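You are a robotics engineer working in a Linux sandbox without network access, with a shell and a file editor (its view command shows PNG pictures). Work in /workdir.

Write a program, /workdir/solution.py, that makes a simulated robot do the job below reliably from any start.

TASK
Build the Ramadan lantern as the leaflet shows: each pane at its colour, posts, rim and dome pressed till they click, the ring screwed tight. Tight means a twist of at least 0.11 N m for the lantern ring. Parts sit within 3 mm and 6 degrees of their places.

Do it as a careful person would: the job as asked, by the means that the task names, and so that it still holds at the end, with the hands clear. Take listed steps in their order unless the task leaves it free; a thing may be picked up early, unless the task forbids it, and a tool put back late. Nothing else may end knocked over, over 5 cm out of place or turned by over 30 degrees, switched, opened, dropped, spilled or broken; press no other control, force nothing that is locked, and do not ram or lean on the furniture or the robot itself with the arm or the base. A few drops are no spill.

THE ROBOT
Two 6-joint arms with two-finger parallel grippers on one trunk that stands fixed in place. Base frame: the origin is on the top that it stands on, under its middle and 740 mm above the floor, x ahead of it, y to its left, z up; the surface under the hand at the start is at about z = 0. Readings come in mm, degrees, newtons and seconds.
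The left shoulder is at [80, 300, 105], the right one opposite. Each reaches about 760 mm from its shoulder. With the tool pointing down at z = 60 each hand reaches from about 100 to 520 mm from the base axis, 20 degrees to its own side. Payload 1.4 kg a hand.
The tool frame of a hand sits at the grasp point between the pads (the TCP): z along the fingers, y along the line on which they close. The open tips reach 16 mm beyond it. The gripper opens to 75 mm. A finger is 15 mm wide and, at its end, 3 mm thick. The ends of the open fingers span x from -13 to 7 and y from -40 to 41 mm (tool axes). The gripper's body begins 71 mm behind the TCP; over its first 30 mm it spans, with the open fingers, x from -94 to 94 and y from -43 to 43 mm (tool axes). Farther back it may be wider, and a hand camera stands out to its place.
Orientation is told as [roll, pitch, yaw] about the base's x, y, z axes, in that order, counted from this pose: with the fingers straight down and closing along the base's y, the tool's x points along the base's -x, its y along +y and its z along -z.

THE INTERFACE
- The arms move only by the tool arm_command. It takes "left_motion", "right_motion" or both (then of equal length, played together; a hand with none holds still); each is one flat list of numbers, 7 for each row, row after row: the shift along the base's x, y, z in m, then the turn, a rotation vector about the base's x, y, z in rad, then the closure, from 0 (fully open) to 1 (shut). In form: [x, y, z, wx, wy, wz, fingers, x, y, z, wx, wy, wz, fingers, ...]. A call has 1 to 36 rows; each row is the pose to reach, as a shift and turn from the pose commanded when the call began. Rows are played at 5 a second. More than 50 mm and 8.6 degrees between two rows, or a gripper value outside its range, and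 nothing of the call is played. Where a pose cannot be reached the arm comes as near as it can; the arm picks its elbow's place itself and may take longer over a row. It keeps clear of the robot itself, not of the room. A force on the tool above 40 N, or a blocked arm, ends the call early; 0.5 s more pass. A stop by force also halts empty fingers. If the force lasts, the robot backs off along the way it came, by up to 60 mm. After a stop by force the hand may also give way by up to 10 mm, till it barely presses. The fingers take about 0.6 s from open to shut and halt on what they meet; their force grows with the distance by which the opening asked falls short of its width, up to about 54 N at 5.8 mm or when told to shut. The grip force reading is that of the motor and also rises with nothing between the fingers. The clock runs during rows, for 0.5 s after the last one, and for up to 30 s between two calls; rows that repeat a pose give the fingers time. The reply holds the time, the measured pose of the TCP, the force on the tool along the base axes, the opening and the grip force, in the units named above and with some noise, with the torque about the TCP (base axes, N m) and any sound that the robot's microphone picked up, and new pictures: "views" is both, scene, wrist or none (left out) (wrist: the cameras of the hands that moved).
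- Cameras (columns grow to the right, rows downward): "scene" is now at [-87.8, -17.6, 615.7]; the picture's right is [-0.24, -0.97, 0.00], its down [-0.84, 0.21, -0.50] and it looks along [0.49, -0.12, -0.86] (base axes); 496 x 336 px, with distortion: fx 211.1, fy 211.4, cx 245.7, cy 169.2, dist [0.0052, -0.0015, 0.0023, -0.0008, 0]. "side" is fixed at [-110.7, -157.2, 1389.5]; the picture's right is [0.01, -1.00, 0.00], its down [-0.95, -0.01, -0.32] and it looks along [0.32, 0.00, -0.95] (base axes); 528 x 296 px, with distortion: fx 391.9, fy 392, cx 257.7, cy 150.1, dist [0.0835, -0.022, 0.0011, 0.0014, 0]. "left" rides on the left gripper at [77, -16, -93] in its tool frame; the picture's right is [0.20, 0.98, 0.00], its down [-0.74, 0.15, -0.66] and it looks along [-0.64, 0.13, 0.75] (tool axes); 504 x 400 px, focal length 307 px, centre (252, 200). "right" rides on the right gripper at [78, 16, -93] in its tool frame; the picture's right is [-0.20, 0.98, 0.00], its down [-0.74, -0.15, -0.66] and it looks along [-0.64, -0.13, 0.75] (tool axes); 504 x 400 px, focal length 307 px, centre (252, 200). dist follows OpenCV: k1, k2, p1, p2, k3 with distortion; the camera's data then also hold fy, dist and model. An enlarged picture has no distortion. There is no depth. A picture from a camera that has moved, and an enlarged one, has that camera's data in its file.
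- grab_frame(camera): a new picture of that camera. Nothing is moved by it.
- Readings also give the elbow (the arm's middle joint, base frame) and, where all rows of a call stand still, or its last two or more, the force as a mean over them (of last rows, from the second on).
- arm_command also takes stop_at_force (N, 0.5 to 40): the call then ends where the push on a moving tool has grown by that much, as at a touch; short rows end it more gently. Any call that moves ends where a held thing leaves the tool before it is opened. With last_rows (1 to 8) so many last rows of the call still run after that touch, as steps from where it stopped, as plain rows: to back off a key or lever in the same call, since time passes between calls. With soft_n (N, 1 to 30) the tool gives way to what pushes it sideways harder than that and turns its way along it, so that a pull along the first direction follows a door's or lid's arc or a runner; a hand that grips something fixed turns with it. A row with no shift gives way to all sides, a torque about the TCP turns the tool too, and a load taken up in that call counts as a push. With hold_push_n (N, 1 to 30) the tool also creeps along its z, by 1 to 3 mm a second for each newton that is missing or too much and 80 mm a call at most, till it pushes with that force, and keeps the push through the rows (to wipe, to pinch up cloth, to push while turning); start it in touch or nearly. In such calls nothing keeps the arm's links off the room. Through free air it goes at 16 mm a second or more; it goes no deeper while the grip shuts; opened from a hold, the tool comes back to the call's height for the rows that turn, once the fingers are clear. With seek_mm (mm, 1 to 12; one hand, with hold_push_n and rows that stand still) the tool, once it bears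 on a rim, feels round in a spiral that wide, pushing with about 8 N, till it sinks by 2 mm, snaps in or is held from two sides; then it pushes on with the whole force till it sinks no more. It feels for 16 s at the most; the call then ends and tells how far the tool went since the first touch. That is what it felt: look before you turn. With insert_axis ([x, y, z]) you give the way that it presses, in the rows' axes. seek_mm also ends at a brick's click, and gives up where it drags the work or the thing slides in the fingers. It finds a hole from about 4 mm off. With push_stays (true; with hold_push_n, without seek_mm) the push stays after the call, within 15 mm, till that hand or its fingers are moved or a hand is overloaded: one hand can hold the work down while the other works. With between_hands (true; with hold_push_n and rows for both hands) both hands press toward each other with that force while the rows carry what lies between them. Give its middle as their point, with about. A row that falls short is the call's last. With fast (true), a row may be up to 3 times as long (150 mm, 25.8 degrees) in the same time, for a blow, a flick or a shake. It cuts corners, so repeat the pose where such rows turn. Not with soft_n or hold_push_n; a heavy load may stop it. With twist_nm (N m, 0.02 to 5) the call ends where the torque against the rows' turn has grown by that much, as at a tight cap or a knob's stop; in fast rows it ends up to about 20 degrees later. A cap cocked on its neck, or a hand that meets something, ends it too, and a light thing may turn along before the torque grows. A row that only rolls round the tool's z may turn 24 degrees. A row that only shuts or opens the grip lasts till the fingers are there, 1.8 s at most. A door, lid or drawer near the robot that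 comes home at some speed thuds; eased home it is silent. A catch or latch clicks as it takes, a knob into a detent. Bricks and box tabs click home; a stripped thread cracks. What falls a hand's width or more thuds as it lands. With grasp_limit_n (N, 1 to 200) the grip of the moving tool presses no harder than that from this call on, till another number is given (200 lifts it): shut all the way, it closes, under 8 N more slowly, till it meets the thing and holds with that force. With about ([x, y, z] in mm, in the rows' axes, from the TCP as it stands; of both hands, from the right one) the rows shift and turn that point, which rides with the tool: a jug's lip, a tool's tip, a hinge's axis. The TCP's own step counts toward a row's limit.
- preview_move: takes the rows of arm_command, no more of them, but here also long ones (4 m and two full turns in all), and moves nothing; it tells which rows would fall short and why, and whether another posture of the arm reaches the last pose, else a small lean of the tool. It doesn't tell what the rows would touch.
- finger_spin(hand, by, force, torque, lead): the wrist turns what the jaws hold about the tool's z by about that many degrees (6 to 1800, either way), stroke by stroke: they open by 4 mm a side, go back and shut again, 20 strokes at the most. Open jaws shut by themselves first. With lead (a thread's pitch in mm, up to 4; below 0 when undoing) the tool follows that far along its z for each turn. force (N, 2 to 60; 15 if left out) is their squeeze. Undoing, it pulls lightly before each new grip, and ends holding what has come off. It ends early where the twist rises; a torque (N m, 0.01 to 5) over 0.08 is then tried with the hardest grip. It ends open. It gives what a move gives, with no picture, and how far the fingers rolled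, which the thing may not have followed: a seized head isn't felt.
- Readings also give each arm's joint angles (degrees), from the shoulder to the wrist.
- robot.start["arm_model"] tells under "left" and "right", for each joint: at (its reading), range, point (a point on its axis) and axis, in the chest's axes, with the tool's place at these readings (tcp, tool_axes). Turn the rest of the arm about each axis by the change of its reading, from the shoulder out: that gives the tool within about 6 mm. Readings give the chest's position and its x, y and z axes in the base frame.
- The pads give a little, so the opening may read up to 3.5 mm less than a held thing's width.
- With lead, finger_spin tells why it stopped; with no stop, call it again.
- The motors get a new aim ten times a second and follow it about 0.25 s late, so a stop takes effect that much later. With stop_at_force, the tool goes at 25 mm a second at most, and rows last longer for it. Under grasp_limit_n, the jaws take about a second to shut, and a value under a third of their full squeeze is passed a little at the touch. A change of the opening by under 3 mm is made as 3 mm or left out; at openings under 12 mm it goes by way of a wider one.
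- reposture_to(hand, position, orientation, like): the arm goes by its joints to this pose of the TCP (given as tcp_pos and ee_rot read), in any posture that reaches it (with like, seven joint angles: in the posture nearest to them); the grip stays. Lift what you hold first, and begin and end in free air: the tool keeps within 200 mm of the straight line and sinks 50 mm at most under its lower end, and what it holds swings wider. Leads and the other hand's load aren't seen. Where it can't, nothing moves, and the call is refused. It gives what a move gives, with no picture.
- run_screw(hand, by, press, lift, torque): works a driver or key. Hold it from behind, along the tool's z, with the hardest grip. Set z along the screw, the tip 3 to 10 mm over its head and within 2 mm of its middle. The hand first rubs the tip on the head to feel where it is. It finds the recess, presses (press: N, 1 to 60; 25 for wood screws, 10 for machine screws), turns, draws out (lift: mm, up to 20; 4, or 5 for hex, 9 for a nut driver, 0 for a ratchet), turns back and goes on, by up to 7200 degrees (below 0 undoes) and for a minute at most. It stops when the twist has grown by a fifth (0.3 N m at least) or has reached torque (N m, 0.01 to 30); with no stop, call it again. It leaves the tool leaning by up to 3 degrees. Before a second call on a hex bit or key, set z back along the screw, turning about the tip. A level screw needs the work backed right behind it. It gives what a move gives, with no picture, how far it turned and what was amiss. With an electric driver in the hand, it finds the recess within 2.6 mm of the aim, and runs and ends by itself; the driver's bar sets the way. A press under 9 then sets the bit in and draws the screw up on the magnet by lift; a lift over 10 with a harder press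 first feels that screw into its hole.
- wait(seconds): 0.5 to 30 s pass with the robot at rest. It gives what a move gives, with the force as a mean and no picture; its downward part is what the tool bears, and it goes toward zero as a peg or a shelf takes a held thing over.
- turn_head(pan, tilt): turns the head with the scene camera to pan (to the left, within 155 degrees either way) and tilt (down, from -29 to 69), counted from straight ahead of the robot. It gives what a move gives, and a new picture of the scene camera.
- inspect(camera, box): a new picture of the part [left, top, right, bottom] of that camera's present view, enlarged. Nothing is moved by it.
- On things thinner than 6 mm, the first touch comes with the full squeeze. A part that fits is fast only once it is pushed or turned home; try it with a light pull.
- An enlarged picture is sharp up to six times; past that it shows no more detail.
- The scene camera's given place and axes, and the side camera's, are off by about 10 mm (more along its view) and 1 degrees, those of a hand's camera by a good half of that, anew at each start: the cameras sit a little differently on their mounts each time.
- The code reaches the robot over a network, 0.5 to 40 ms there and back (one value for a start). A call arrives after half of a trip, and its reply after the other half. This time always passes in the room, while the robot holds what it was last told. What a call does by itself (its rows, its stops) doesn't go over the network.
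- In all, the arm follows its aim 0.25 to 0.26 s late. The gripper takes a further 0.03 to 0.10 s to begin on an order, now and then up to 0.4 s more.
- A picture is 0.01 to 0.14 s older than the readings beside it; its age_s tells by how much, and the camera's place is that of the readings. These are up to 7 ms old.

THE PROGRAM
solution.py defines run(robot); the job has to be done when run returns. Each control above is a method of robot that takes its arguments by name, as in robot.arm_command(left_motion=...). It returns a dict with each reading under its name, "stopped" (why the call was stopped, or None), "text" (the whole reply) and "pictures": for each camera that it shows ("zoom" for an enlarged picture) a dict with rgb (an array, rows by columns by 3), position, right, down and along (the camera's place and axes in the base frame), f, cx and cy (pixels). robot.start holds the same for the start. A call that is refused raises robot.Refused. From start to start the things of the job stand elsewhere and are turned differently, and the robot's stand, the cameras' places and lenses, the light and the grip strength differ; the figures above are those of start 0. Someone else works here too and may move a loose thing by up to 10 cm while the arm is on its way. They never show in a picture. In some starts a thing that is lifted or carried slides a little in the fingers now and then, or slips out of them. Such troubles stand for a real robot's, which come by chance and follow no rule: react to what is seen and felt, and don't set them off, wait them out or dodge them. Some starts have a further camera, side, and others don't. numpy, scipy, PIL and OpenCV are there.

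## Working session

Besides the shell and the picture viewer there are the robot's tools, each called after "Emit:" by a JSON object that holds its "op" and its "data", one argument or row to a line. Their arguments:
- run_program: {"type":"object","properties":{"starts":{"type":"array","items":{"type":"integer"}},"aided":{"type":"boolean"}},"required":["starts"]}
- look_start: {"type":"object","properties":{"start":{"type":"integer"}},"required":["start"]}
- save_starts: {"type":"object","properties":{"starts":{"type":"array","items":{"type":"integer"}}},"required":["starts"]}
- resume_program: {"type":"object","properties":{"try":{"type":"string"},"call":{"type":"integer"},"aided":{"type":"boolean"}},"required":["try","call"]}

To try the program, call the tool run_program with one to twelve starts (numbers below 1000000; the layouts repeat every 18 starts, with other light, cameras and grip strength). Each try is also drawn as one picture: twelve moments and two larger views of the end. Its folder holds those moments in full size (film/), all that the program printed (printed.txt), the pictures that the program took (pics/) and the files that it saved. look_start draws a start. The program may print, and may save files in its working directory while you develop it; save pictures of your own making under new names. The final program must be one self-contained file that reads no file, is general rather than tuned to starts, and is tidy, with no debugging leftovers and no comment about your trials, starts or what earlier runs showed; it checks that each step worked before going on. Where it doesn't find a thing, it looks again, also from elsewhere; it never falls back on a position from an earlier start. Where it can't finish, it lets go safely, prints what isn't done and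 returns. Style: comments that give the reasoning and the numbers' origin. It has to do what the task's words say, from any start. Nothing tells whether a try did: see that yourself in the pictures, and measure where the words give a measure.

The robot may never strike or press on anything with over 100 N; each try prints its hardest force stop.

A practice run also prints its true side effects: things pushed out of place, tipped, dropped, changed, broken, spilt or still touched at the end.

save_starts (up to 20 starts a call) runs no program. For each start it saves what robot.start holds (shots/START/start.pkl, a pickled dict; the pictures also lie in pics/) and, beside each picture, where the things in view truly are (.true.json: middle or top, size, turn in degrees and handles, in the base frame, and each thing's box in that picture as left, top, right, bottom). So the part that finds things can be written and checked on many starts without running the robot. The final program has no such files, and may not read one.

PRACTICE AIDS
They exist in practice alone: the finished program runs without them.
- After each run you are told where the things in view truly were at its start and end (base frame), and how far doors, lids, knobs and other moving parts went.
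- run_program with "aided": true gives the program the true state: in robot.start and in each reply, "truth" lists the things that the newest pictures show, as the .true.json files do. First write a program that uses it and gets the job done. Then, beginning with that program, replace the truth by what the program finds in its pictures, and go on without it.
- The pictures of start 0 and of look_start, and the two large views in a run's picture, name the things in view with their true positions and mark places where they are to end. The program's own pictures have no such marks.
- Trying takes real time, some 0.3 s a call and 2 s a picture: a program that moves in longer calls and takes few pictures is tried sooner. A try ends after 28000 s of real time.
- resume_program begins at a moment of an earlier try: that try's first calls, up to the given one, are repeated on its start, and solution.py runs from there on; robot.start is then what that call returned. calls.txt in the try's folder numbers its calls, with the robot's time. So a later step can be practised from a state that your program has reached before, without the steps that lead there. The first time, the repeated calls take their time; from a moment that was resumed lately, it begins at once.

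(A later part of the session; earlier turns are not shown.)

View /workdir/runs/061_start1091/film.png

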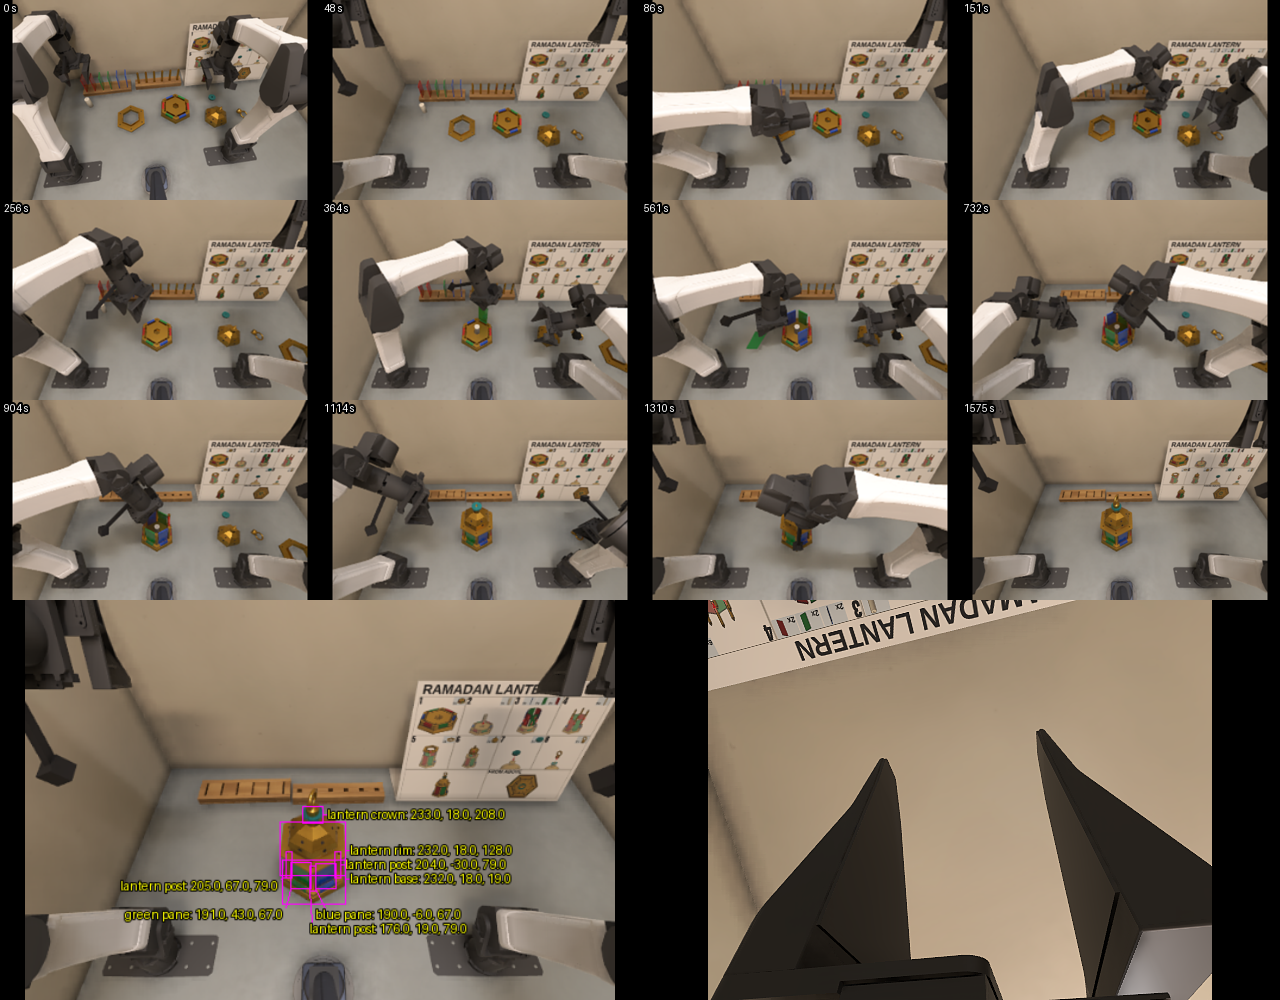

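```bash
cd /workdir && for s in 7_201 2_209 10_218 0_200 1_219; do echo "== $s"; grep -E "TROUBLE|SIM" simruns/$s/log.txt | cut -c1-190 | head -14; done; grep -h HIT tmp/batch/2*.txt | cut -c1-100
```

```text
== 7_201
c121 SIM FELL candle from 30 [264 111 0.] [-1 0 0.] 
c121 TROUBLE candle the left arm fell short: the held thing left the tool follow:1008 < travel:1031 < put_down:2076 < shift:2101 < guarded:2734 
c135 TROUBLE base the candle cannot be moved out of the way set_base:2220 < guarded:2734 
c145 TROUBLE base the candle cannot be moved out of the way set_base:2220 < guarded:2734 
c155 TROUBLE base the candle cannot be moved out of the way set_base:2220 < guarded:2734 
c165 TROUBLE base the candle cannot be moved out of the way set_base:2220 < guarded:2734 
c175 TROUBLE base the candle cannot be moved out of the way set_base:2220 < guarded:2734 
c185 TROUBLE base the candle cannot be moved out of the way set_base:2220 < guarded:2734 
c195 TROUBLE base the candle cannot be moved out of the way set_base:2220 < guarded:2734 
c205 TROUBLE base the candle cannot be moved out of the way set_base:2220 < guarded:2734 
== 2_209
c121 SIM FELL rim from 30 [203 110 0.] [0 0 1.] 
c121 TROUBLE rim the left arm fell short: the held thing left the tool follow:1008 < travel:1031 < put_down:2076 < shift:2101 < guarded:2734 
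c136 SIM MOVED base [20 14.] 
c439 SIM HIT right post -1.5 ball 20  
c699 TROUBLE ring no hand can take the ring make_room:2187 < fetch:2249 < set_ring:2383 < set_part:2613 < guarded:2734 
c707 TROUBLE ring no hand can take the ring make_room:2187 < fetch:2249 < set_ring:2383 < set_part:2613 < guarded:2734 
c715 TROUBLE ring no hand can take the ring make_room:2187 < fetch:2249 < set_ring:2383 < set_part:2613 < guarded:2734 
c723 TROUBLE ring no hand can take the ring make_room:2187 < fetch:2249 < set_ring:2383 < set_part:2613 < guarded:2734 
c731 TROUBLE ring no hand can take the ring make_room:2187 < fetch:2249 < set_ring:2383 < set_part:2613 < guarded:2734 
c739 TROUBLE ring no hand can take the ring make_room:2187 < fetch:2249 < set_ring:2383 < set_part:2613 < guarded:2734 
c747 TROUBLE ring no hand can take the ring make_room:2187 < fetch:2249 < set_ring:2383 < set_part:2613 < guarded:2734 
c755 TROUBLE ring no hand can take the ring make_room:2187 < fetch:2249 < set_ring:2383 < set_part:2613 < guarded:2734 
== 10_218
c131 SIM MOVED candle [-51 -12.] 
c149 TROUBLE candle the candle is not where it was grab:1691 < fetch:2243 < set_candle:2254 < set_part:2613 < guarded:2734 
c239 SIM SLID [-1.1 0 1.1 0 0.7 0.] 
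c268 SIM SLID [-1.1 0 1.7 0 -3 0.] 
c324 SIM SLID [1.8 0 3.8 0 -1.1 0.] 
c455 SIM SLID [-1.2 0 1.1 0 -6.8 0.] 
c488 SIM SLID [-2.1 0 0.5 0 0.7 0.] 
c572 SIM SLID [0.4 0 2.9 0 -7.8 0.] 
c624 SIM FELL dome from 34 [260 -394 0.] [0 0 1.] 
c624 TROUBLE dome the right arm fell short: the held thing left the tool follow:1008 < travel:1031 < bring:1864 < set_dome:2359 < set_part:2613 < guarded:2734 
c703 TROUBLE ring no hand can take the ring make_room:2187 < fetch:2249 < set_ring:2383 < set_part:2613 < guarded:2734 
c711 TROUBLE ring no hand can take the ring make_room:2187 < fetch:2249 < set_ring:2383 < set_part:2613 < guarded:2734 
c719 TROUBLE ring no hand can take the ring make_room:2187 < fetch:2249 < set_ring:2383 < set_part:2613 < guarded:2734 
c727 TROUBLE ring no hand can take the ring make_room:2187 < fetch:2249 < set_ring:2383 < set_part:2613 < guarded:2734 
== 0_200
c176 SIM FELL candle from 20 [508 212 0.] [-1 0 0.] 
c176 TROUBLE candle the left arm fell short: the held thing left the tool follow:1008 < line:1058 < grab:1696 < fetch:2243 < set_candle:2254 < set_part:2613 < guarded:2734 
c219 TROUBLE candle no hand can take the candle for the lantern fetch:2250 < set_candle:2254 < set_part:2613 < guarded:2734 
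c251 TROUBLE candle no hand can take the candle for the lantern fetch:2250 < set_candle:2254 < set_part:2613 < guarded:2734 
c283 TROUBLE candle no hand can take the candle for the lantern fetch:2250 < set_candle:2254 < set_part:2613 < guarded:2734 
c315 TROUBLE candle no hand can take the candle for the lantern fetch:2250 < set_candle:2254 < set_part:2613 < guarded:2734 
c347 TROUBLE candle no hand can take the candle for the lantern fetch:2250 < set_candle:2254 < set_part:2613 < guarded:2734 
c379 TROUBLE candle no hand can take the candle for the lantern fetch:2250 < set_candle:2254 < set_part:2613 < guarded:2734 
c411 TROUBLE candle no hand can take the candle for the lantern fetch:2250 < set_candle:2254 < set_part:2613 < guarded:2734 
c479 SIM SLID [1 0 1.5 0 7.7 0.] 
c757 SIM SLID [2.1 0 0.1 0 -3.7 0.] 
c828 SIM MOVED dome [36 -39.] 
c829 TROUBLE dome the dome is not where it was take:1641 < grab:1695 < fetch:2243 < set_dome:2358 < set_part:2613 < guarded:2734 
== 1_219
c1 SIM HIT left wall -3.0 ball 13  
c132 SIM MOVED base [-28 57.] 
c133 TROUBLE base the base is not where it was take:1641 < slide:2122 < set_base:2224 < guarded:2734 
c201 SIM FELL candle from 37 [394 390 0.] [-1 0 0.] 
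c201 TROUBLE candle the left arm fell short: the held thing left the tool follow:1008 < line:1058 < grab:1696 < fetch:2243 < set_candle:2254 < set_part:2613 < guarded:2734 
c246 TROUBLE candle no hand can take the candle for the lantern fetch:2250 < set_candle:2254 < set_part:2613 < guarded:2734 
c278 TROUBLE candle no hand can take the candle for the lantern fetch:2250 < set_candle:2254 < set_part:2613 < guarded:2734 
c310 TROUBLE candle no hand can take the candle for the lantern fetch:2250 < set_candle:2254 < set_part:2613 < guarded:2734 
c342 TROUBLE candle no hand can take the candle for the lantern fetch:2250 < set_candle:2254 < set_part:2613 < guarded:2734 
c374 TROUBLE candle no hand can take the candle for the lantern fetch:2250 < set_candle:2254 < set_part:2613 < guarded:2734 
c406 TROUBLE candle no hand can take the candle for the lantern fetch:2250 < set_candle:2254 < set_part:2613 < guarded:2734 
c438 TROUBLE candle no hand can take the candle for the lantern fetch:2250 < set_candle:2254 < set_part:2613 < guarded:2734 
   SIM 705 HIT left rim -1.8 ball 20 
   SIM 723 HIT right rim -1.5 ball 19 
   SIM 621 HIT other arm
   SIM 622 HIT other arm
   SIM 622 HIT other arm
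   SIM 623 HIT other arm
   SIM 659 HIT other arm
   SIM 660 HIT other arm
   SIM 660 HIT other arm
   SIM 660 HIT other arm
   SIM 661 HIT other arm
   SIM 913 HIT right rim -1.6 ball 19 
   SIM 666 HIT left rim -1.8 ball 19 
   SIM 534 HIT right post -1.5 ball 20 
   SIM 695 HIT left rim -1.7 ball 19 
   SIM 558 HIT right post -1.8 ball 20 
   SIM 149 HIT right wall -3.1 ball 13 
   SIM 155 HIT right wall -2.5 ball 13 
   SIM 321 HIT other arm
   SIM 781 HIT left post -1.5 ball 20 
   SIM 943 HIT right wall -6.2 ball 111 
   SIM 949 HIT right wall -25.1 ball 111 
   SIM 259 HIT left blue pane -3.7 ball 115 
   SIM 816 HIT right rim -1.5 ball 19 
   SIM 871 HIT right wall -2.4 ball 98 
   SIM 257 HIT left wall -2.9 ball 136 load
   SIM 528 HIT right post -1.8 ball 20 
   SIM 562 HIT right post -2.0 ball 20 
   SIM 0 HIT left wall -3.0 ball 13 
   SIM 591 HIT other arm
   SIM 591 HIT other arm
   SIM 591 HIT other arm
   SIM 592 HIT other arm
   SIM 592 HIT other arm
   SIM 725 HIT left rim -1.6 ball 20 
```

```bash
cd /workdir && grep -v "   #" simruns/1_219/log.txt | awk -F' ' '{c=substr($1,2)+0} c>=199 && c<=250' | cut -c1-200 | head -70; echo ...; grep -v "   #" simruns/1_219/log.txt | awk -F' ' '{c=substr($1,2)+0} c>=438 && c<=490' | cut -c1-200 | head -40
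```

```text
c200 lean [(1.0, 91), (1.0, 92), (1.0, 92), (1.0, 92)] [388.2 392.6 9 9.9 -0.1 -5.6] 
c201 SIM FELL candle from 37 [394 390 0.] [-1 0 0.] 
c201   TEXT [] 
c201 TROUBLE candle the left arm fell short: the held thing left the tool follow:1008 < line:1058 < grab:1696 < fetch:2243 < set_candle:2254 < set_part:2613 < guarded:2734 
c201 ===== set_part candle 1 277.90 
c214 see scene candle [383.4 363 10.7 -167.3 89.9 -96.7] [0.3 -1.8 2.7 -3.5 0.1 -0.] 0.55 30 
c214 candidate candle 0.47 0.55 30 
c215 see scene candle [394.2 380.5 6.4 155.8 90 -135.4] [4.6 -4 -7.6 -0.4 0 0.] 0.34 18 
c215 candidate candle 0.30 0.34 18 
c216 see scene candle [373.8 337.1 11.4 -173.3 89.9 -102.] [-0.4 -1.8 0.3 -5.5 0.1 -0.] 0.21 10 
c216 candidate candle 0.26 0.21 10 
c217 see scene base [190.9 10.5 0.1 0 0 173.7] [-0.01 0.03 0.05 0.01 0.02 0.] 1.00 320 
c218 see scene candle [383.4 362.9 10.8 -175.4 90 -104.7] [0.15 -0.16 0.18 -0.1 0.02 -0.] 0.51 28 
c219 see scene rim [160.6 -520.5 -0.3 0 -0 -59.7] [0.05 0.74 -0.26 0.12 -0 0.07] 0.98 126 
c220 see scene dome [205.4 -387.8 -0 -0 -0 -12.7] [0.01 0.04 -0 -0.01 -0.03 -0.] 0.99 304 
c221 see scene crown [240.5 -583.2 -2.1 0 -0.1 -83.7] [-6.9 -2.3 -2.1 0 -0.1 -0.] 0.40 23 
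c222 see scene ring [273 -358.8 13.4 -102.1 -0 -135.9] [-0.01 -0.06 -0.07 -0.09 -0.06 -0.03] 0.85 232 
c224 see left candle [383.6 363.3 10.2 -6.9 89.8 62.2] [0.8 -0.31 0.56 1.48 -0.23 -0.03] 1.00 133 
c226 see left candle [383.8 363.3 9.9 -8.3 89.5 60.9] [0.32 -0.11 0.14 -0.15 -0.24 -0.04] 1.00 133 
c226 ===== pull pane rack 0 295.90 
c228 see left pane rack [377.1 214.7 -0.1 -0 0 -16.8] [-0.08 0.1 -0.07 -0.01 0 0.02] 0.99 398 
c228 pull [0 0 0 0 0 0.] [-inf] 
c228 pull [24 -0 0 0 0 0.] [-inf] 
c228 pull [24 -0 0 0 0 -12.] [-inf] 
c228 pull [24 -0 0 -0 0 12.] [-inf] 
c228 pull [20.8 12 -0 0 0 -0.] [-inf] 
c228 pull [20.8 12 -0 -0 0 -12.] [-inf] 
c228 pull [20.8 12 -0 -0 0 12.] [-inf] 
c228 pull [12 20.8 -0 0 0 0.] [-inf] 
c228 pull [12 20.8 -0 -0 0 -12.] [-inf] 
c228 pull [12 20.8 -0 0 0 12.] [-inf] 
c228 pull [-0 24 0 0 0 0.] [-inf] 
c228 pull [-0 24 0 0 0 -12.] [-inf] 
c228 pull [-0 24 0 0 0 12.] [-inf] 
c228 pull [-12 20.8 0 0 -0 -0.] [-inf] 
c228 pull [-12 20.8 0 0 0 -12.] [-inf] 
c228 pull [-12 20.8 0 0 0 12.] [-inf] 
c228 pull [-20.8 12 0 0 0 -0.] [-inf] 
c228 pull [-20.8 12 0 0 0 -12.] [-inf] 
c228 pull [-20.8 12 0 -0 0 12.] [-inf] 
c228 pull [-24 0 0 0 0 0.] [-inf] 
c228 pull [-24 0 0 0 0 -12.] [-inf] 
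c228 pull [-24 0 0 0 -0 12.] [-inf] 
c228 pull [-20.8 -12 0 0 0 -0.] [-inf] 
c228 pull [-20.8 -12 0 0 0 -12.] [-inf] 
c228 pull [-20.8 -12 0 0 0 12.] [-inf] 
c228 pull [-12 -20.8 0 0 0 -0.] [-inf] 
c228 pull [-12 -20.8 0 0 0 -12.] [-inf] 
c228 pull [-12 -20.8 0 0 0 12.] [-inf] 
c228 pull [-0 -24 -0 0 0 0.] [-inf] 
c228 pull [-0 -24 -0 0 0 -12.] [-inf] 
c228 pull [-0 -24 -0 -0 0 12.] [-inf] 
c228 pull [12 -20.8 0 0 0 -0.] [-inf] 
c228 pull [12 -20.8 0 0 0 -12.] [-inf] 
c228 pull [12 -20.8 0 0 0 12.] [-inf] 
c228 pull [20.8 -12 0 0 0 0.] [-inf] 
c228 pull [20.8 -12 0 0 0 -12.] [-inf] 
c228 pull [20.8 -12 0 0 -0 12.] [-inf] 
c228 pull [32 -0 0 0 0 0.] [-inf] 
c228 pull [32 -0 0 0 0 -12.] [-inf] 
c228 pull [32 -0 0 -0 0 12.] [-inf] 
c228 pull [27.7 16 -0 0 0 -0.] [-inf] 
c228 pull [27.7 16 -0 -0 0 -12.] [-inf] 
c228 pull [27.7 16 -0 -0 0 12.] [-inf] 
c228 pull [16 27.7 0 0 0 0.] [-inf] 
c228 pull [16 27.7 0 -0 0 -12.] [-inf] 
c228 pull [16 27.7 0 0 0 12.] [-inf] 
c228 pull [-0 32 -0 0 0 -12.] [-inf] 
c228 pull [-0 32 -0 0 0 12.] [-inf] 
c228 pull [-16 27.7 -0 0 0 -12.] [-inf] 
...
c438 see left pane rack [377.1 214.7 -0.1 -0 0 -16.8] [-0.01 0 0 0 -0 0.] 0.99 396 
c438 pull [-0.01 -0.01 0.01 -0 0.01 0.] [-inf] 
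c438 pull [24 -0 0 0 0 0.] [-inf] 
c438 pull [24 -0 0 0 0 -12.] [-inf] 
c438 pull [24 -0 0 -0 0 12.] [-inf] 
c438 pull [20.8 12 -0 0 0 -0.] [-inf] 
c438 pull [20.8 12 -0 -0 0 -12.] [-inf] 
c438 pull [20.8 12 -0 -0 0 12.] [-inf] 
c438 pull [12 20.8 -0 0 0 0.] [-inf] 
c438 pull [12 20.8 -0 -0 0 -12.] [-inf] 
c438 pull [12 20.8 -0 0 0 12.] [-inf] 
c438 pull [-0 24 0 0 0 0.] [-inf] 
c438 pull [-0 24 0 0 0 -12.] [-inf] 
c438 pull [-0 24 0 0 0 12.] [-inf] 
c438 pull [-12 20.8 0 0 -0 -0.] [-inf] 
c438 pull [-12 20.8 0 0 0 -12.] [-inf] 
c438 pull [-12 20.8 0 0 0 12.] [-inf] 
c438 pull [-20.8 12 0 0 0 -0.] [-inf] 
c438 pull [-20.8 12 0 0 0 -12.] [-inf] 
c438 pull [-20.8 12 0 -0 0 12.] [-inf] 
c438 pull [-24 0 0 0 0 0.] [-inf] 
c438 pull [-24 0 0 0 0 -12.] [-inf] 
c438 pull [-24 0 0 0 -0 12.] [-inf] 
c438 pull [-20.8 -12 0 0 0 -0.] [-inf] 
c438 pull [-20.8 -12 0 0 0 -12.] [-inf] 
c438 pull [-20.8 -12 0 0 0 12.] [-inf] 
c438 pull [-12 -20.8 0 0 0 -0.] [-inf] 
c438 pull [-12 -20.8 0 0 0 -12.] [-inf] 
c438 pull [-12 -20.8 0 0 0 12.] [-inf] 
c438 pull [-0 -24 -0 0 0 0.] [-inf] 
c438 pull [-0 -24 -0 0 0 -12.] [-inf] 
c438 pull [-0 -24 -0 -0 0 12.] [-inf] 
c438 pull [12 -20.8 0 0 0 -0.] [-inf] 
c438 pull [12 -20.8 0 0 0 -12.] [-inf] 
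c438 pull [12 -20.8 0 0 0 12.] [-inf] 
c438 pull [20.8 -12 0 0 0 0.] [-inf] 
c438 pull [20.8 -12 0 0 0 -12.] [-inf] 
c438 pull [20.8 -12 0 0 -0 12.] [-inf] 
c438 pull [32 -0 0 0 0 0.] [-inf] 
c438 pull [32 -0 0 0 0 -12.] [-inf] 
```

```bash
cd /workdir && sed -n 40,215p dev/sim.py | cut -c1-260
```

```text
                    if len(out) < 3: continue
                    P = np.array(out)
                uv = c + f * P[:, :2] / P[:, 2:]
                lo, hi = np.clip(np.floor(uv.min(0)), 0, (W, H)).astype(int), np.clip(np.ceil(uv.max(0)) + 1, 0, (W, H)).astype(int)
                if (hi <= lo).any(): continue
                ring = np.roll(uv, -1, 0) - uv; sgn = np.sign(np.sum(uv[:, 0] * ring[:, 1] - uv[:, 1] * ring[:, 0])); ring = (ring * sgn).astype(np.float32)
                px, py = np.arange(lo[0], hi[0], dtype=np.float32), np.arange(lo[1], hi[1], dtype=np.float32)[:, None]
                m = np.ones((len(py), len(px)), bool)
                for p, e in zip(uv.astype(np.float32), ring): m &= e[0] * (py - p[1]) >= e[1] * (px - p[0]) - 1e-2
                iz = (np.float32(n[0] / d) * gx[lo[0]:hi[0]] + np.float32(n[2] / d)) + np.float32(n[1] / d) * gy[lo[1]:hi[1], None]
                z = zb[lo[1]:hi[1], lo[0]:hi[0]]; m &= iz > z; z[m] = iz[m]
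                im[lo[1]:hi[1], lo[0]:hi[0]][m] = np.clip(np.array(RGB[name]) * (1 if name in ('table', 'wall', 'paper') else 0.68 + 0.35 * max(n @ light, -0.3)), 0, 255)
    im = cv2.resize(im, tuple(size), interpolation=cv2.INTER_AREA)
    return np.clip(im + rng.normal(0, 1.5, im.shape), 0, 255).astype(np.uint8)
class Refused(Exception): pass
class Robot:
    Refused = Refused
    def __init__(s, layout, seed, opt):
        s.rng = rng = np.random.default_rng(seed); s.opt = opt; L = pickle.load(open('/workdir/tmp/layouts.pkl', 'rb'))[layout]
        s.start = st = pickle.load(open(f'/workdir/shots/{layout}/start.pkl', 'rb')); st.pop('truth', None); st['text'] = ''
        s.w = w = Cell(s); furnish(w); s.t = 0.0; s.head = camera_pose(st['pictures']['scene']); s.head_err = small(rng.normal(0, [5, 5, 9, .5, .5, .5]))
        s.marks = ('blue', 'red', 'green') * 2; w.base.model = base_model(s.marks); w.floor = 0
        for p, c in zip(w.parts_in(w.racks[0]), ('red', 'red', 'green', 'green', 'blue', 'blue')): p.model = pane_model(c); p.name = c + ' pane'
        for t in w.things:
            if t.name in L: w.put(t, L[t.name].copy())
        a, b, c = L['walls']; w.walls = [Thing('wall', [Piece('wall', block((0, 400), (-1500, 1500), (0, 1500)))], rz(h) @ shifted(d)) for h, d in ((0, a), (90, b), (-90, -c))]
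        if opt.get('rand'): s.scatter(L)
        s.table = [Piece('table', block((-300, 900), (-1000, 1000), (-20, 0)))]
        for arm in w.arms.values():
            arm.errors = ERRORS + SPREAD * rng.normal(0, 0.6, 24) * np.r_[[1] * 6, [0.3] * 12, [1] * 6]; arm.slack = 0; arm.cmd = arm.aim; arm.free = arm.q.copy(); arm.F = 0; arm.Mz = 0
        s.snapped, s.screw, s.hit, s.moved, s.grabs, s.slip = set(), None, {}, False, 0, None
    def scatter(s, L):
        w, rng = s.w, np.random.default_rng(s.rng.integers(1 << 30)); dy = L['post rack'][1, 3] + 60; by = {t.name: t for t in w.things}
        boxes = {'base': (185, 340, -190, -60), 'pane rack': (370, 482, 190, 262), 'rim': (185, 340, 15, 125), 'dome': (190, 390, -480, -230), 'candle': (120, 522, -120, 400), 'crown': (170, 385, -615, -190), 'ring': (170, 400, -625, -190)}
        while True:
            for n in boxes: w.put(by[n], shifted(-5000, 0, 0))
            for n, (x0, x1, y0, y1) in boxes.items():
                t = by[n]; own = [t] + w.parts_in(t)
                for _ in range(200):
                    T = shifted(rng.uniform(x0, x1), rng.uniform(y0, y1) + dy) @ rz(rng.uniform(-22, 11) if 'rack' in n else rng.uniform(0, 360)) @ (np.eye(4) if 'rack' in n else t.rests[0])
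                    if n == 'candle' and T[1, 3] < 80 + dy and rng.uniform() < 0.7: continue
                    P = apply(T, t.skin) * (1, 1, 0)
                    if table_gaps(w, P, own + ([] if 'rack' not in n else [])).min() > (3 if 'rack' in n else 12) and table_gaps(w, T[None, :3, 3] * (1, 1, 0), own)[0] > 5 and min(np.linalg.norm(P - (20, y, 0), axis=1).min() for y in (300, -300)) > 110: break
                else: break
                w.put(t, T)
            else: break
        print('LAYOUT', *['%s %d %d' % (n, *by[n].T[:2, 3]) for n in boxes], 'yaw %d' % heading(by['pane rack'].T[:, 0]))
    def say(s, *a):
        if 'note' in globals(): note('SIM', *a)
        s.said = getattr(s, 'said', 0) + 1
        if s.said < 12: print('   SIM %.0f' % s.t, *a)
    def seats(s, p):
        w = s.w
        if p.step is set_pane: return [rz(60 * k + 30) @ shifted(SLOT_OUT, 0, WELL_FLOOR) @ rz(90) for k in range(6)], BASE_TOP - WELL_FLOOR, (4, 2)
        if p.step is set_post: return [rz(60 * k) @ shifted(PIN_OUT, 0, BASE_TOP) for k in range(6)], 7.6, (2, 2)
        return [p.place], dict(candle=14, rim=8, dome=10, crown=21.5, ring=9.5)[p.name], (2.2, 2.2)
    def support(s, p):
        """A frame, and the box in it to which the held part's origin is kept."""
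        w = s.w; p.at = None; big = 1e3
        if p in w.parts:
            seats, entry, tol = s.seats(p)
            for seat in seats:
                S = w.base.T @ seat; off = (inv(S) @ p.T)[:3, 3]
                if norm(off[:2]) < 12 and off[2] > -12:
                    if abs(off[0]) < tol[0] + .5 and abs(off[1]) < tol[1]:
                        p.at = seat; floor = max(s.screw[0], 0) if p.name == 'ring' and s.screw else 6.5 if p.name == 'ring' else 1.0 * (p.clicks and p not in s.snapped)
                        lim = np.array([4.2 if p.step is set_pane else .5, .5]) if off[2] < entry - 1 else np.array([big, big])
                        return S, np.r_[-lim, floor], np.r_[lim, floor if p.name == 'ring' and s.screw else big]
                    return S, np.r_[-big, -big, entry - (2.2 if p.step is set_pane else 0)], np.full(3, big)
        return np.eye(4), np.r_[-big, -big, p.T[2, 3] - apply(p.T, p.points)[:, 2].min()], np.full(3, big)
    def step(s, arm, T, reply):
        w = s.w; cmd = ik(arm.hand, T) + [0, 0.3, 0.5, 0.2, 0, 0]; old = arm.free; was = arm.q
        arm.free = np.clip(arm.free, cmd - FRICTION, cmd + FRICTION); arm.lag = np.clip(arm.lag + (arm.free - old) / np.maximum(arm.errors[6:12], 0.03), -1, 1)
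        arm.q, arm.F, arm.Mz, p = arm.free, 0, 0, arm.held
        if p is None:
            rim = [t for t in w.parts if t.name == 'rim'][0]
            if rim.holder is w.base and len(w.parts_in(w.base)) and arm.width > 70:
                pt = np.array([4, 0, TIP]); want = arm.q; arm.q = was
                if norm(apply(inv(rim.T) @ arm.T, pt)[:2]) < 4:
                    for _ in range(4):
                        J = arm.torques(np.r_[Z, 0, 0, 0], pt); G = np.degrees(J / STIFFNESS); Jm = np.radians(J) * 1000
                        arm.F = max(0, (COLLAR_TOP - apply(inv(rim.T) @ arm.T, pt)[2] - Jm @ (want - arm.q)) / (Jm @ G))
                        JJ = np.array([arm.torques(np.r_[d, 0, 0, 0], pt) for d in np.eye(3)]); GG = np.degrees(JJ / STIFFNESS); M = np.radians(JJ) * 1000
                        if arm.F > 0: F = np.linalg.solve(M @ GG.T, np.r_[0, 0, COLLAR_TOP - apply(inv(rim.T) @ arm.T, pt)[2]] - M @ (want - arm.q)); arm.F = F[2]; arm.q = want + F @ GG
                        else: arm.q = want
                    if arm.F > 22 and rim not in s.snapped: s.snapped.add(rim); reply['heard'] = 'snap'
                else: arm.q = want
            return
        before = p.T
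        if p not in w.parts:
            if p is w.base or not s.opt.get('static'): w.put(p, level(arm.T @ arm.grip))
            return
        S, lo, hi = s.support(p); arm.q = was
        for _ in range(5):
            J = np.array([arm.torques(np.r_[d, 0, 0, 0], arm.grip[:3, 3]) for d in S[:3, :3].T]); G = np.degrees(J / STIFFNESS); Jm = np.radians(J) * 1000
            loose = apply(inv(S), (arm.T @ arm.grip)[:3, 3]) + Jm @ (arm.free - arm.q); C = Jm @ G.T; F = np.zeros(3)
            for _ in range(40):
                for i in range(3): x = loose[i] + C[i] @ F - C[i, i] * F[i]; F[i] = (np.clip(x, lo[i], hi[i]) - x) / C[i, i]
            arm.q = arm.free + F @ G
            if not F.any(): break
        arm.F = F[2]; p.T = arm.T @ arm.grip
        if True:
            if p.at is not None and p.clicks and p not in s.snapped and arm.F > dict(post=s.opt.get('postf', 7), rim=99, dome=24)[p.name]: s.snapped.add(p); reply['heard'] = 'snap'
        if p.name == 'ring' and p.at is not None:
            yaw = heading(p.T[:, 0]); turned = -wrap(yaw - heading(before[:, 0]))
            if s.screw: s.screw[0] -= turned / 360; arm.Mz = max(0, -s.screw[0]) * 360 * 0.016
            elif arm.F > 1.5 and turned > 2: s.screw = [s.opt.get('thread', 6.5)]
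            if s.screw: p.T = shifted(*apply(w.base.T, p.at[:3, 3] + Z * max(s.screw[0], 0))) @ rz(yaw)
    def close(s, arm, want, reply):
        w = s.w
        if arm.held and want > arm.width + 1:
            p, arm.held = arm.held, None
            if p in w.parts and arm.other.held is not p:
                if getattr(p, 'at', None) is not None:
                    rel = inv(w.base.T @ p.at) @ p.T; yaw = heading(rel[:, 0]); yaw -= wrap(yaw, 360 / (2 if len(p.alike) == 4 else len(p.alike))) * (len(p.alike) < 10 and p.name != 'ring')
                    if p.step is set_pane and s.marks[int(round((heading(p.at[:, 3]) - 30) / 60)) % 6] not in p.name: s.say('WRONG COLOUR')
                    w.set_in(p, w.base, p.at @ shifted(z=max(s.screw[0], 0) if p.name == 'ring' and s.screw else 0) @ rz(yaw))
                else: s.fall(p)
        if arm.held: return
        if want < arm.width - 0.5:
            back = inv(arm.T); best = None
            pad = np.array([(x, y, z) for x, z in ((6.5, 15.5), (2, 15), (-4, 15), (2, 12), (2, 8), (5, 3), (-8, 6), (5, -6), (-2, -5), (-14, 0)) for y in np.arange(-arm.width / 2, arm.width / 2, 0.2)])
            for t in w.parts + [w.base]:
                if t.T is None or norm(t.T[:3, 3] - arm.T[:3, 3]) > 130: continue
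                P = apply(inv(t.T) @ arm.T, pad).T; ins = np.min([q.gap(P) for q in t.lumps[int(t.name == "post" and t.T[2, 2] > .9 and arm.width < 10.5):]], 0) < 0.05
                if t is w.base: ins &= np.hypot(P[0], P[1]) > WELL_SIDE
                if ins.any(): best = (t, pad[ins, 1].min(), pad[ins, 1].max()); break
            if best and best[2] - best[1] > want:
                t, lo, hi = best
                if t.holder in w.racks and arm.T[2, 3] < 75: t = t.holder
                arm.width = max(hi - lo - 0.8, 1.8); arm.held = t; arm.grip = (np.eye(4) if t.name == 'ring' and s.screw else shifted(y=-(lo + hi) / 2)) @ back @ t.T; t.holder = None; s.grabs += 1
                if t.name == 'candle' and not arm.other.held:
                    z = arm.grip[:3, 2]; c = np.array([2, 0, 8]); arm.grip = pose(turn(np.cross(z, unit(z * (1, 0, 1))) * s.opt.get('flat', 1)), c) @ shifted(*-c) @ arm.grip; arm.width = 21 if s.opt.get('flat', 1) else arm.width
                if t.name in str(s.opt.get('drop', '')).replace('_', ' ') and t in w.parts: s.slip = ['drop', s.t + s.rng.uniform(2, 5)]; s.opt.pop('drop')
                elif s.rng.uniform() < s.opt.get('slide', 0) and t in w.parts and not s.screw: s.slip = ['slide', s.t + s.rng.uniform(1, 8)]
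                return
        arm.width = want
    def fall(s, p):
        w = s.w; low = apply(p.T, p.points)[:, 2].min(); p.inside = False
        if low < 3:
            k = np.argmin([min(angle((R @ A)[2, :3], p.T[2, :3]) for A in p.alike) for R in p.rests]); up = min((p.rests[k] @ A for A in p.alike), key=lambda R: angle(R[2, :3], p.T[2, :3]))
            yaw = turn_between(up, p.T); M = p.T[:3, :3] @ up[:3, :3].T; p.T = shifted(*apply(p.T, p.middle)[:2]) @ rz(heading(M[:, 0])) @ up; return
        rest = p.rests[-1]; at = apply(p.T, p.middle)
        for r in range(20, 400, 2):
            spot = np.r_[at[:2] + s.rng.normal(0, r / 2, 2), 0]
            if table_gaps(w, spot[None], [p])[0] > np.linalg.norm(apply(rest, p.points)[:, :2], axis=1).max() and spot[0] > 150: break
        p.T = shifted(*spot) @ rz(s.rng.uniform(0, 360)) @ rest; s.say('FELL', p.name, 'from %.0f' % low, spot.round(), rest[2, :3].round(1))
    def reply(s, **more):
        r = dict(time=s.t, stopped=None, text='', pictures={})
        for h, a in s.w.arms.items():
            T = fk(h, a.q); r[h + '_tcp_pos'] = T[:3, 3].round(1); r[h + '_ee_rot'] = Rot.from_matrix((T @ DOWN)[:3, :3]).as_euler('xyz', degrees=True).round(1)
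            r[h + '_width'] = round(a.width, 1); r[h + '_contact_force'] = [0, 0, a.F]; r[h + '_ft_torque'] = [0, 0, a.Mz + 0.03]; r[h + '_gripper_force'] = 0
        return {**r, **more}
    def arm_command(s, left_motion=None, right_motion=None, twist_nm=None, **k):
        w = s.w; arm = w.left if left_motion else w.right; rows = np.reshape(left_motion or right_motion, (-1, 7)); out = {}; start = arm.cmd
        if len(rows) > 36 or rows[:, 6].min() < 0 or rows[:, 6].max() > 1: raise Refused('rows')
        poses = [pose(turn(r[3:6]) @ start[:3, :3], start[:3, 3] + 1000 * r[:3]) for r in rows]
        for a, b in zip([start] + poses, poses):
            if norm((a - b)[:3, 3]) > 50 or np.degrees(norm(turn_between(a, b))) > 8.6: raise Refused('row too long')
        for i, (T, r) in enumerate(zip(poses, rows)):
            s.t += 0.2; arm.cmd = T; s.step(arm, T, out)
            want = 75 * (1 - r[6]); s.close(arm, want if len(rows) == 1 or want > arm.width else max(want, arm.width - 25), out)
            if s.slip and arm.held and s.t > s.slip[1] and getattr(arm.held, 'at', None) is None:
                if s.slip[0] == 'slide':
                    d = np.r_[s.rng.normal(0, 2), 0, abs(s.rng.normal(0, 2)), 0, s.rng.normal(0, 4), 0]; arm.grip = shifted(2, 0, 8) @ small(d) @ shifted(-2, 0, -8) @ arm.grip; s.say('SLID', d.round(1))
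                else: p, arm.held, arm.width = arm.held, None, 0.0; s.fall(p); out['stopped'] = 'the held thing left the tool'
                s.slip = None
            if arm.F > 40: out['stopped'] = 'force'
            if twist_nm and arm.Mz > twist_nm - 0.05: out['stopped'] = 'torque'
            if out.get('stopped'): arm.free = arm.q; arm.cmd = fk(arm.hand, arm.q); break
            if i % 2 == 0 or i == len(rows) - 1:
                centres, radii = arm_balls(arm.hand, arm.joints, arm.width, arm.load()); centres = centres[0].T.copy(); n = len(radii) - (len(arm.load()) if arm.held else 0)
                for t in w.obstacles():
                    if t is arm.held or t.holder and t.holder is arm.held: continue
                    g = np.full(len(radii), 0.0); t.narrow(g, centres, radii)
                    if arm.held and (t.holder is w.base or t is w.base or t in w.racks) and (getattr(arm.held, 'at', 0) is not None or t in w.racks or arm.held.T[2, 3] < 45): g = g[:n]
```

```bash
cd /workdir && for s in 1_219 0_200; do echo "== $s"; head -1 tmp/batch/${s#*_}.txt; grep -v -e "   #" -e " pull \[" simruns/$s/log.txt | awk '/set_part candle 7/{f=1} f{print; n++} n>26{exit}' | cut -c1-160; done; echo; head -1 tmp/batch/201.txt;  grep -v -e "   #" -e " pull \[" simruns/7_201/log.txt | awk -F' ' '{c=substr($1,2)+0} c>=118 && c<=137' | cut -c1-160; head -1 tmp/batch/209.txt tmp/batch/218.txt 2>/dev/null || head -n1 tmp/batch/209.txt tmp/batch/218.txt; ls simruns/2_209 | head -30
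```

```text
== 1_219
LAYOUT base 296 -76 pane rack 377 214 rim 227 102 dome 205 -387 candle 387 384 crown 243 -589 ring 273 -358 yaw -16
c406 ===== set_part candle 7 444.20 
c408 see left candle [384.8 363.4 8.2 -22.6 87.8 47.4] [-0.06 -0.06 0.04 0.02 -0 0.05] 1.00 133 
c409 see scene base [190.9 10.5 0 0 0 173.7] [-0.01 0.03 0.05 0.01 0.02 0.] 1.00 320 
c410 see scene candle [384.9 364.1 8 -23.2 87.9 48.2] [0.24 0.13 0.73 -1.41 0.03 0.04] 0.56 31 
c411 see scene rim [160.6 -520.5 -0.3 -0 -0 -59.7] [0.06 0.73 -0.27 0.11 -0 0.07] 0.98 126 
c412 see scene dome [205.4 -387.8 0 -0 -0 -12.7] [0.01 0.05 0 -0.01 -0.03 -0.01] 0.99 303 
c413 see scene crown [240.5 -583.2 -2.1 0 -0.1 -83.7] [-6.9 -2.3 -2.1 0 -0.1 -0.] 0.40 23 
c414 see scene ring [273.1 -358.8 13.3 -102.1 -0 -136.] [-0.02 0 -0.01 -0.06 -0.03 -0.04] 0.85 231 
c416 see left candle [384.6 363.3 8.2 -24 87.8 46.] [-0.01 0.17 -0.1 -0.01 0.01 -0.05] 1.00 133 
c418 see left candle [384.9 363.5 8.3 -25.1 87.8 44.9] [-0.06 -0.32 0.25 -0.06 -0.02 -0.05] 1.00 133 
c418 ===== pull pane rack 0 448.90 
c420 see left pane rack [377.1 214.7 -0.1 -0 0 -16.8] [-0.01 0 0 -0 -0.01 -0.] 0.99 397 
c422 see left candle [384.8 363.4 8.2 -23.7 87.8 46.4] [0.08 0.14 -0.15 0.04 -0.02 0.05] 1.00 133 
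c424 see left candle [384.8 363.3 8.2 -22.4 87.8 47.7] [0.03 0 -0.01 -0.04 -0 0.05] 1.00 133 
c424 ===== pull pane rack 0 455.00 
c426 see left pane rack [377.1 214.7 -0.1 -0 0 -16.8] [0 -0 -0.01 0 0.01 0.] 0.98 397 
c428 see left candle [384.8 363.4 8.2 -23.5 87.8 46.6] [-0 -0.01 0.03 0.05 -0.01 -0.05] 1.00 133 
c430 see left candle [384.7 363.4 8 -24.9 87.7 45.2] [0.15 0.04 -0.03 -0.01 0.01 -0.05] 1.00 133 
c430 ===== pull pane rack 0 461.10 
c432 see left pane rack [377.1 214.7 -0.1 -0 0 -16.8] [0 -0.01 0.01 -0.01 -0 -0.01] 0.98 396 
c434 see left candle [384.8 363.4 8.2 -23.4 87.7 46.7] [-0.17 -0.04 0.02 -0.03 -0.03 0.05] 1.00 133 
c436 see left candle [384.7 363.5 8.2 -22.4 87.8 47.7] [0.02 0.09 0.17 -0.01 0.02 0.05] 1.00 133 
c436 ===== pull pane rack 0 467.20 
c438 see left pane rack [377.1 214.7 -0.1 -0 0 -16.8] [-0.01 0 0 0 -0 0.] 0.99 396 
c438 TROUBLE candle no hand can take the candle for the lantern fetch:2250 < set_candle:2254 < set_part:2613 < guarded:2734 
c438 SKIPPED candle 
c439 ===== set_part blue pane 0 473.00 
== 0_200
LAYOUT base 245 -171 pane rack 407 194 rim 308 50 dome 270 -445 candle 490 200 crown 370 -229 ring 258 -346 yaw 6
c379 ===== set_part candle 7 403.70 
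c381 see left candle [519.7 185 10.7 98.4 87.8 -148.] [-0.07 0.27 0.1 -0.02 0.01 -0.12] 0.99 134 
c382 see scene base [189.3 11.2 0.1 -0 0 -5.9] [0.02 -0.02 0.09 -0.04 0 -0.] 0.99 319 
c383 see scene candle [519.6 184.8 10.7 97.2 87.8 -149.1] [0.03 0.15 -0.11 -0.03 -0.04 -0.] 1.00 43 
c384 see scene rim [285.9 204.7 -0.3 0.1 0.1 -30.] [0.12 0.1 -0.1 0.1 0.06 0.08] 1.00 236 
c385 see scene dome [270.4 -445.7 0 0 -0.1 -54.7] [0.05 0.06 0.02 0.03 -0.08 -0.01] 1.00 243 
c386 see scene crown [370.8 -229.4 0.2 0 -0.1 -26.5] [-0.14 0.01 0.2 0 -0.06 -0.] 0.60 29 
c387 see scene ring [258 -346.6 13.5 -102 0.1 -66.9] [-0.06 -0.21 -0.06 -0.02 -0.17 0.04] 0.89 233 
c389 see left candle [520 184.9 10.7 98.1 87.7 -148.3] [-0.01 -0.2 -0.16 0.01 0 0.11] 1.00 134 
c391 see left candle [520 184.9 10.8 98.6 87.8 -147.8] [-0.08 -0.04 -0.01 0 0 -0.12] 1.00 134 
c391 ===== pull pane rack 0 408.20 
c393 see left pane rack [407.8 194.7 0 0 0 -173.9] [0 0 -0.01 -0 -0.01 -0.] 1.00 364 
c395 see left candle [519.7 185 10.7 97.9 87.7 -148.4] [0.11 0.23 0.15 -0.01 -0.01 0.11] 1.00 135 
c397 see left candle [519.8 185.1 10.9 98 87.6 -148.3] [-0.21 -0.1 0.03 -0.01 0.02 0.1] 1.00 135 
c397 ===== pull pane rack 0 413.90 
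c399 see left pane rack [407.8 194.7 0 0 0 -173.9] [0 0.01 0 0 0 -0.] 0.99 363 
c401 see left candle [519.7 185 10.7 97.4 87.8 -149.] [0.15 0.14 -0.01 -0 -0.04 -0.11] 1.00 136 
c403 see left candle [519.8 185.1 10.7 97.4 87.7 -149.] [0.06 -0.08 0.07 0.01 0.01 0.1] 1.00 134 
c403 ===== pull pane rack 0 419.60 
c405 see left pane rack [407.8 194.7 0 0 0 -173.9] [-0 -0 -0.01 -0 -0 0.] 1.00 360 
c407 see left candle [519.7 185 10.7 98.3 87.8 -148.] [-0.01 0.05 -0.11 -0 0.02 -0.11] 1.00 133 
c409 see left candle [519.7 185 10.7 98.7 87.7 -147.7] [-0.01 0.01 0.01 0.03 0.03 0.11] 1.00 134 
c409 ===== pull pane rack 0 425.30 
c411 see left pane rack [407.8 194.7 0 0 0 -173.9] [0.01 -0.01 0.02 -0.01 -0.01 -0.] 0.99 361 
c411 TROUBLE candle no hand can take the candle for the lantern fetch:2250 < set_candle:2254 < set_part:2613 < guarded:2734 
c411 SKIPPED candle 
c412 ===== set_part blue pane 0 431.10 

LAYOUT base 314 -183 pane rack 467 250 rim 217 32 dome 203 -371 candle 251 117 crown 176 -604 ring 353 -465 yaw 6
c118 at grasp [-0.13 -0.04 0.01 0.01 -0 -0.02] 
c119 closed 21.00 0 
c120 lifted 21.00 
c121 SIM FELL candle from 30 [264 111 0.] [-1 0 0.] 
c121   TEXT [] 
c121 TROUBLE candle the left arm fell short: the held thing left the tool follow:1008 < travel:1031 < put_down:2076 < shift:2101 < guarded:2734 
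c121 ===== shift candle 1 161.30 
c133 see scene candle [285.2 89.8 6.7 -30.6 89.9 100.6] [4.3 -2.1 -1.6 -1.4 -0.1 -0.] 0.97 67 
c133 candidate candle 0.58 0.97 67 
c135 see left candle [283.1 89.3 10.5 173.8 89.9 -55.1] [0.5 -0.38 0 0.15 0.07 0.01] 0.96 123 
c135 TROUBLE base the candle cannot be moved out of the way set_base:2220 < guarded:2734 
c135 ===== set_base base 1 172.50 
c137 see right base [314.9 -183.3 0 0 0 24.2] [0.2 0.03 0.05 0.03 0.02 0.02] 0.99 406 
==> tmp/batch/209.txt <==
LAYOUT base 250 -65 pane rack 442 207 rim 221 98 dome 266 -408 candle 332 169 crown 213 -590 ring 390 -613 yaw -15

==> tmp/batch/218.txt <==
LAYOUT base 329 -130 pane rack 478 265 rim 331 102 dome 254 -388 candle 247 305 crown 255 -545 ring 376 -321 yaw 4
joints.txt
log.txt
prof.txt
s0002_base.pkl
s0081_base.pkl
s0105_base.pkl
s0111_rim.pkl
s0133_rim.pkl
s0179_candle.pkl
s0209_green_pane.pkl
s0241_red_pane.pkl
s0270_blue_pane.pkl
s0298_blue_pane.pkl
s0326_red_pane.pkl
s0354_green_pane.pkl
s0382_post.pkl
s0387_post_rack.pkl
s0428_post.pkl
s0459_post.pkl
s0489_post.pkl
s0521_post.pkl
s0551_post.pkl
s0580_rim.pkl
s0627_dome.pkl
s0665_crown.pkl
s0693_ring.pkl
s0701_ring.pkl
s0709_ring.pkl
s0717_ring.pkl
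s0725_ring.pkl
```

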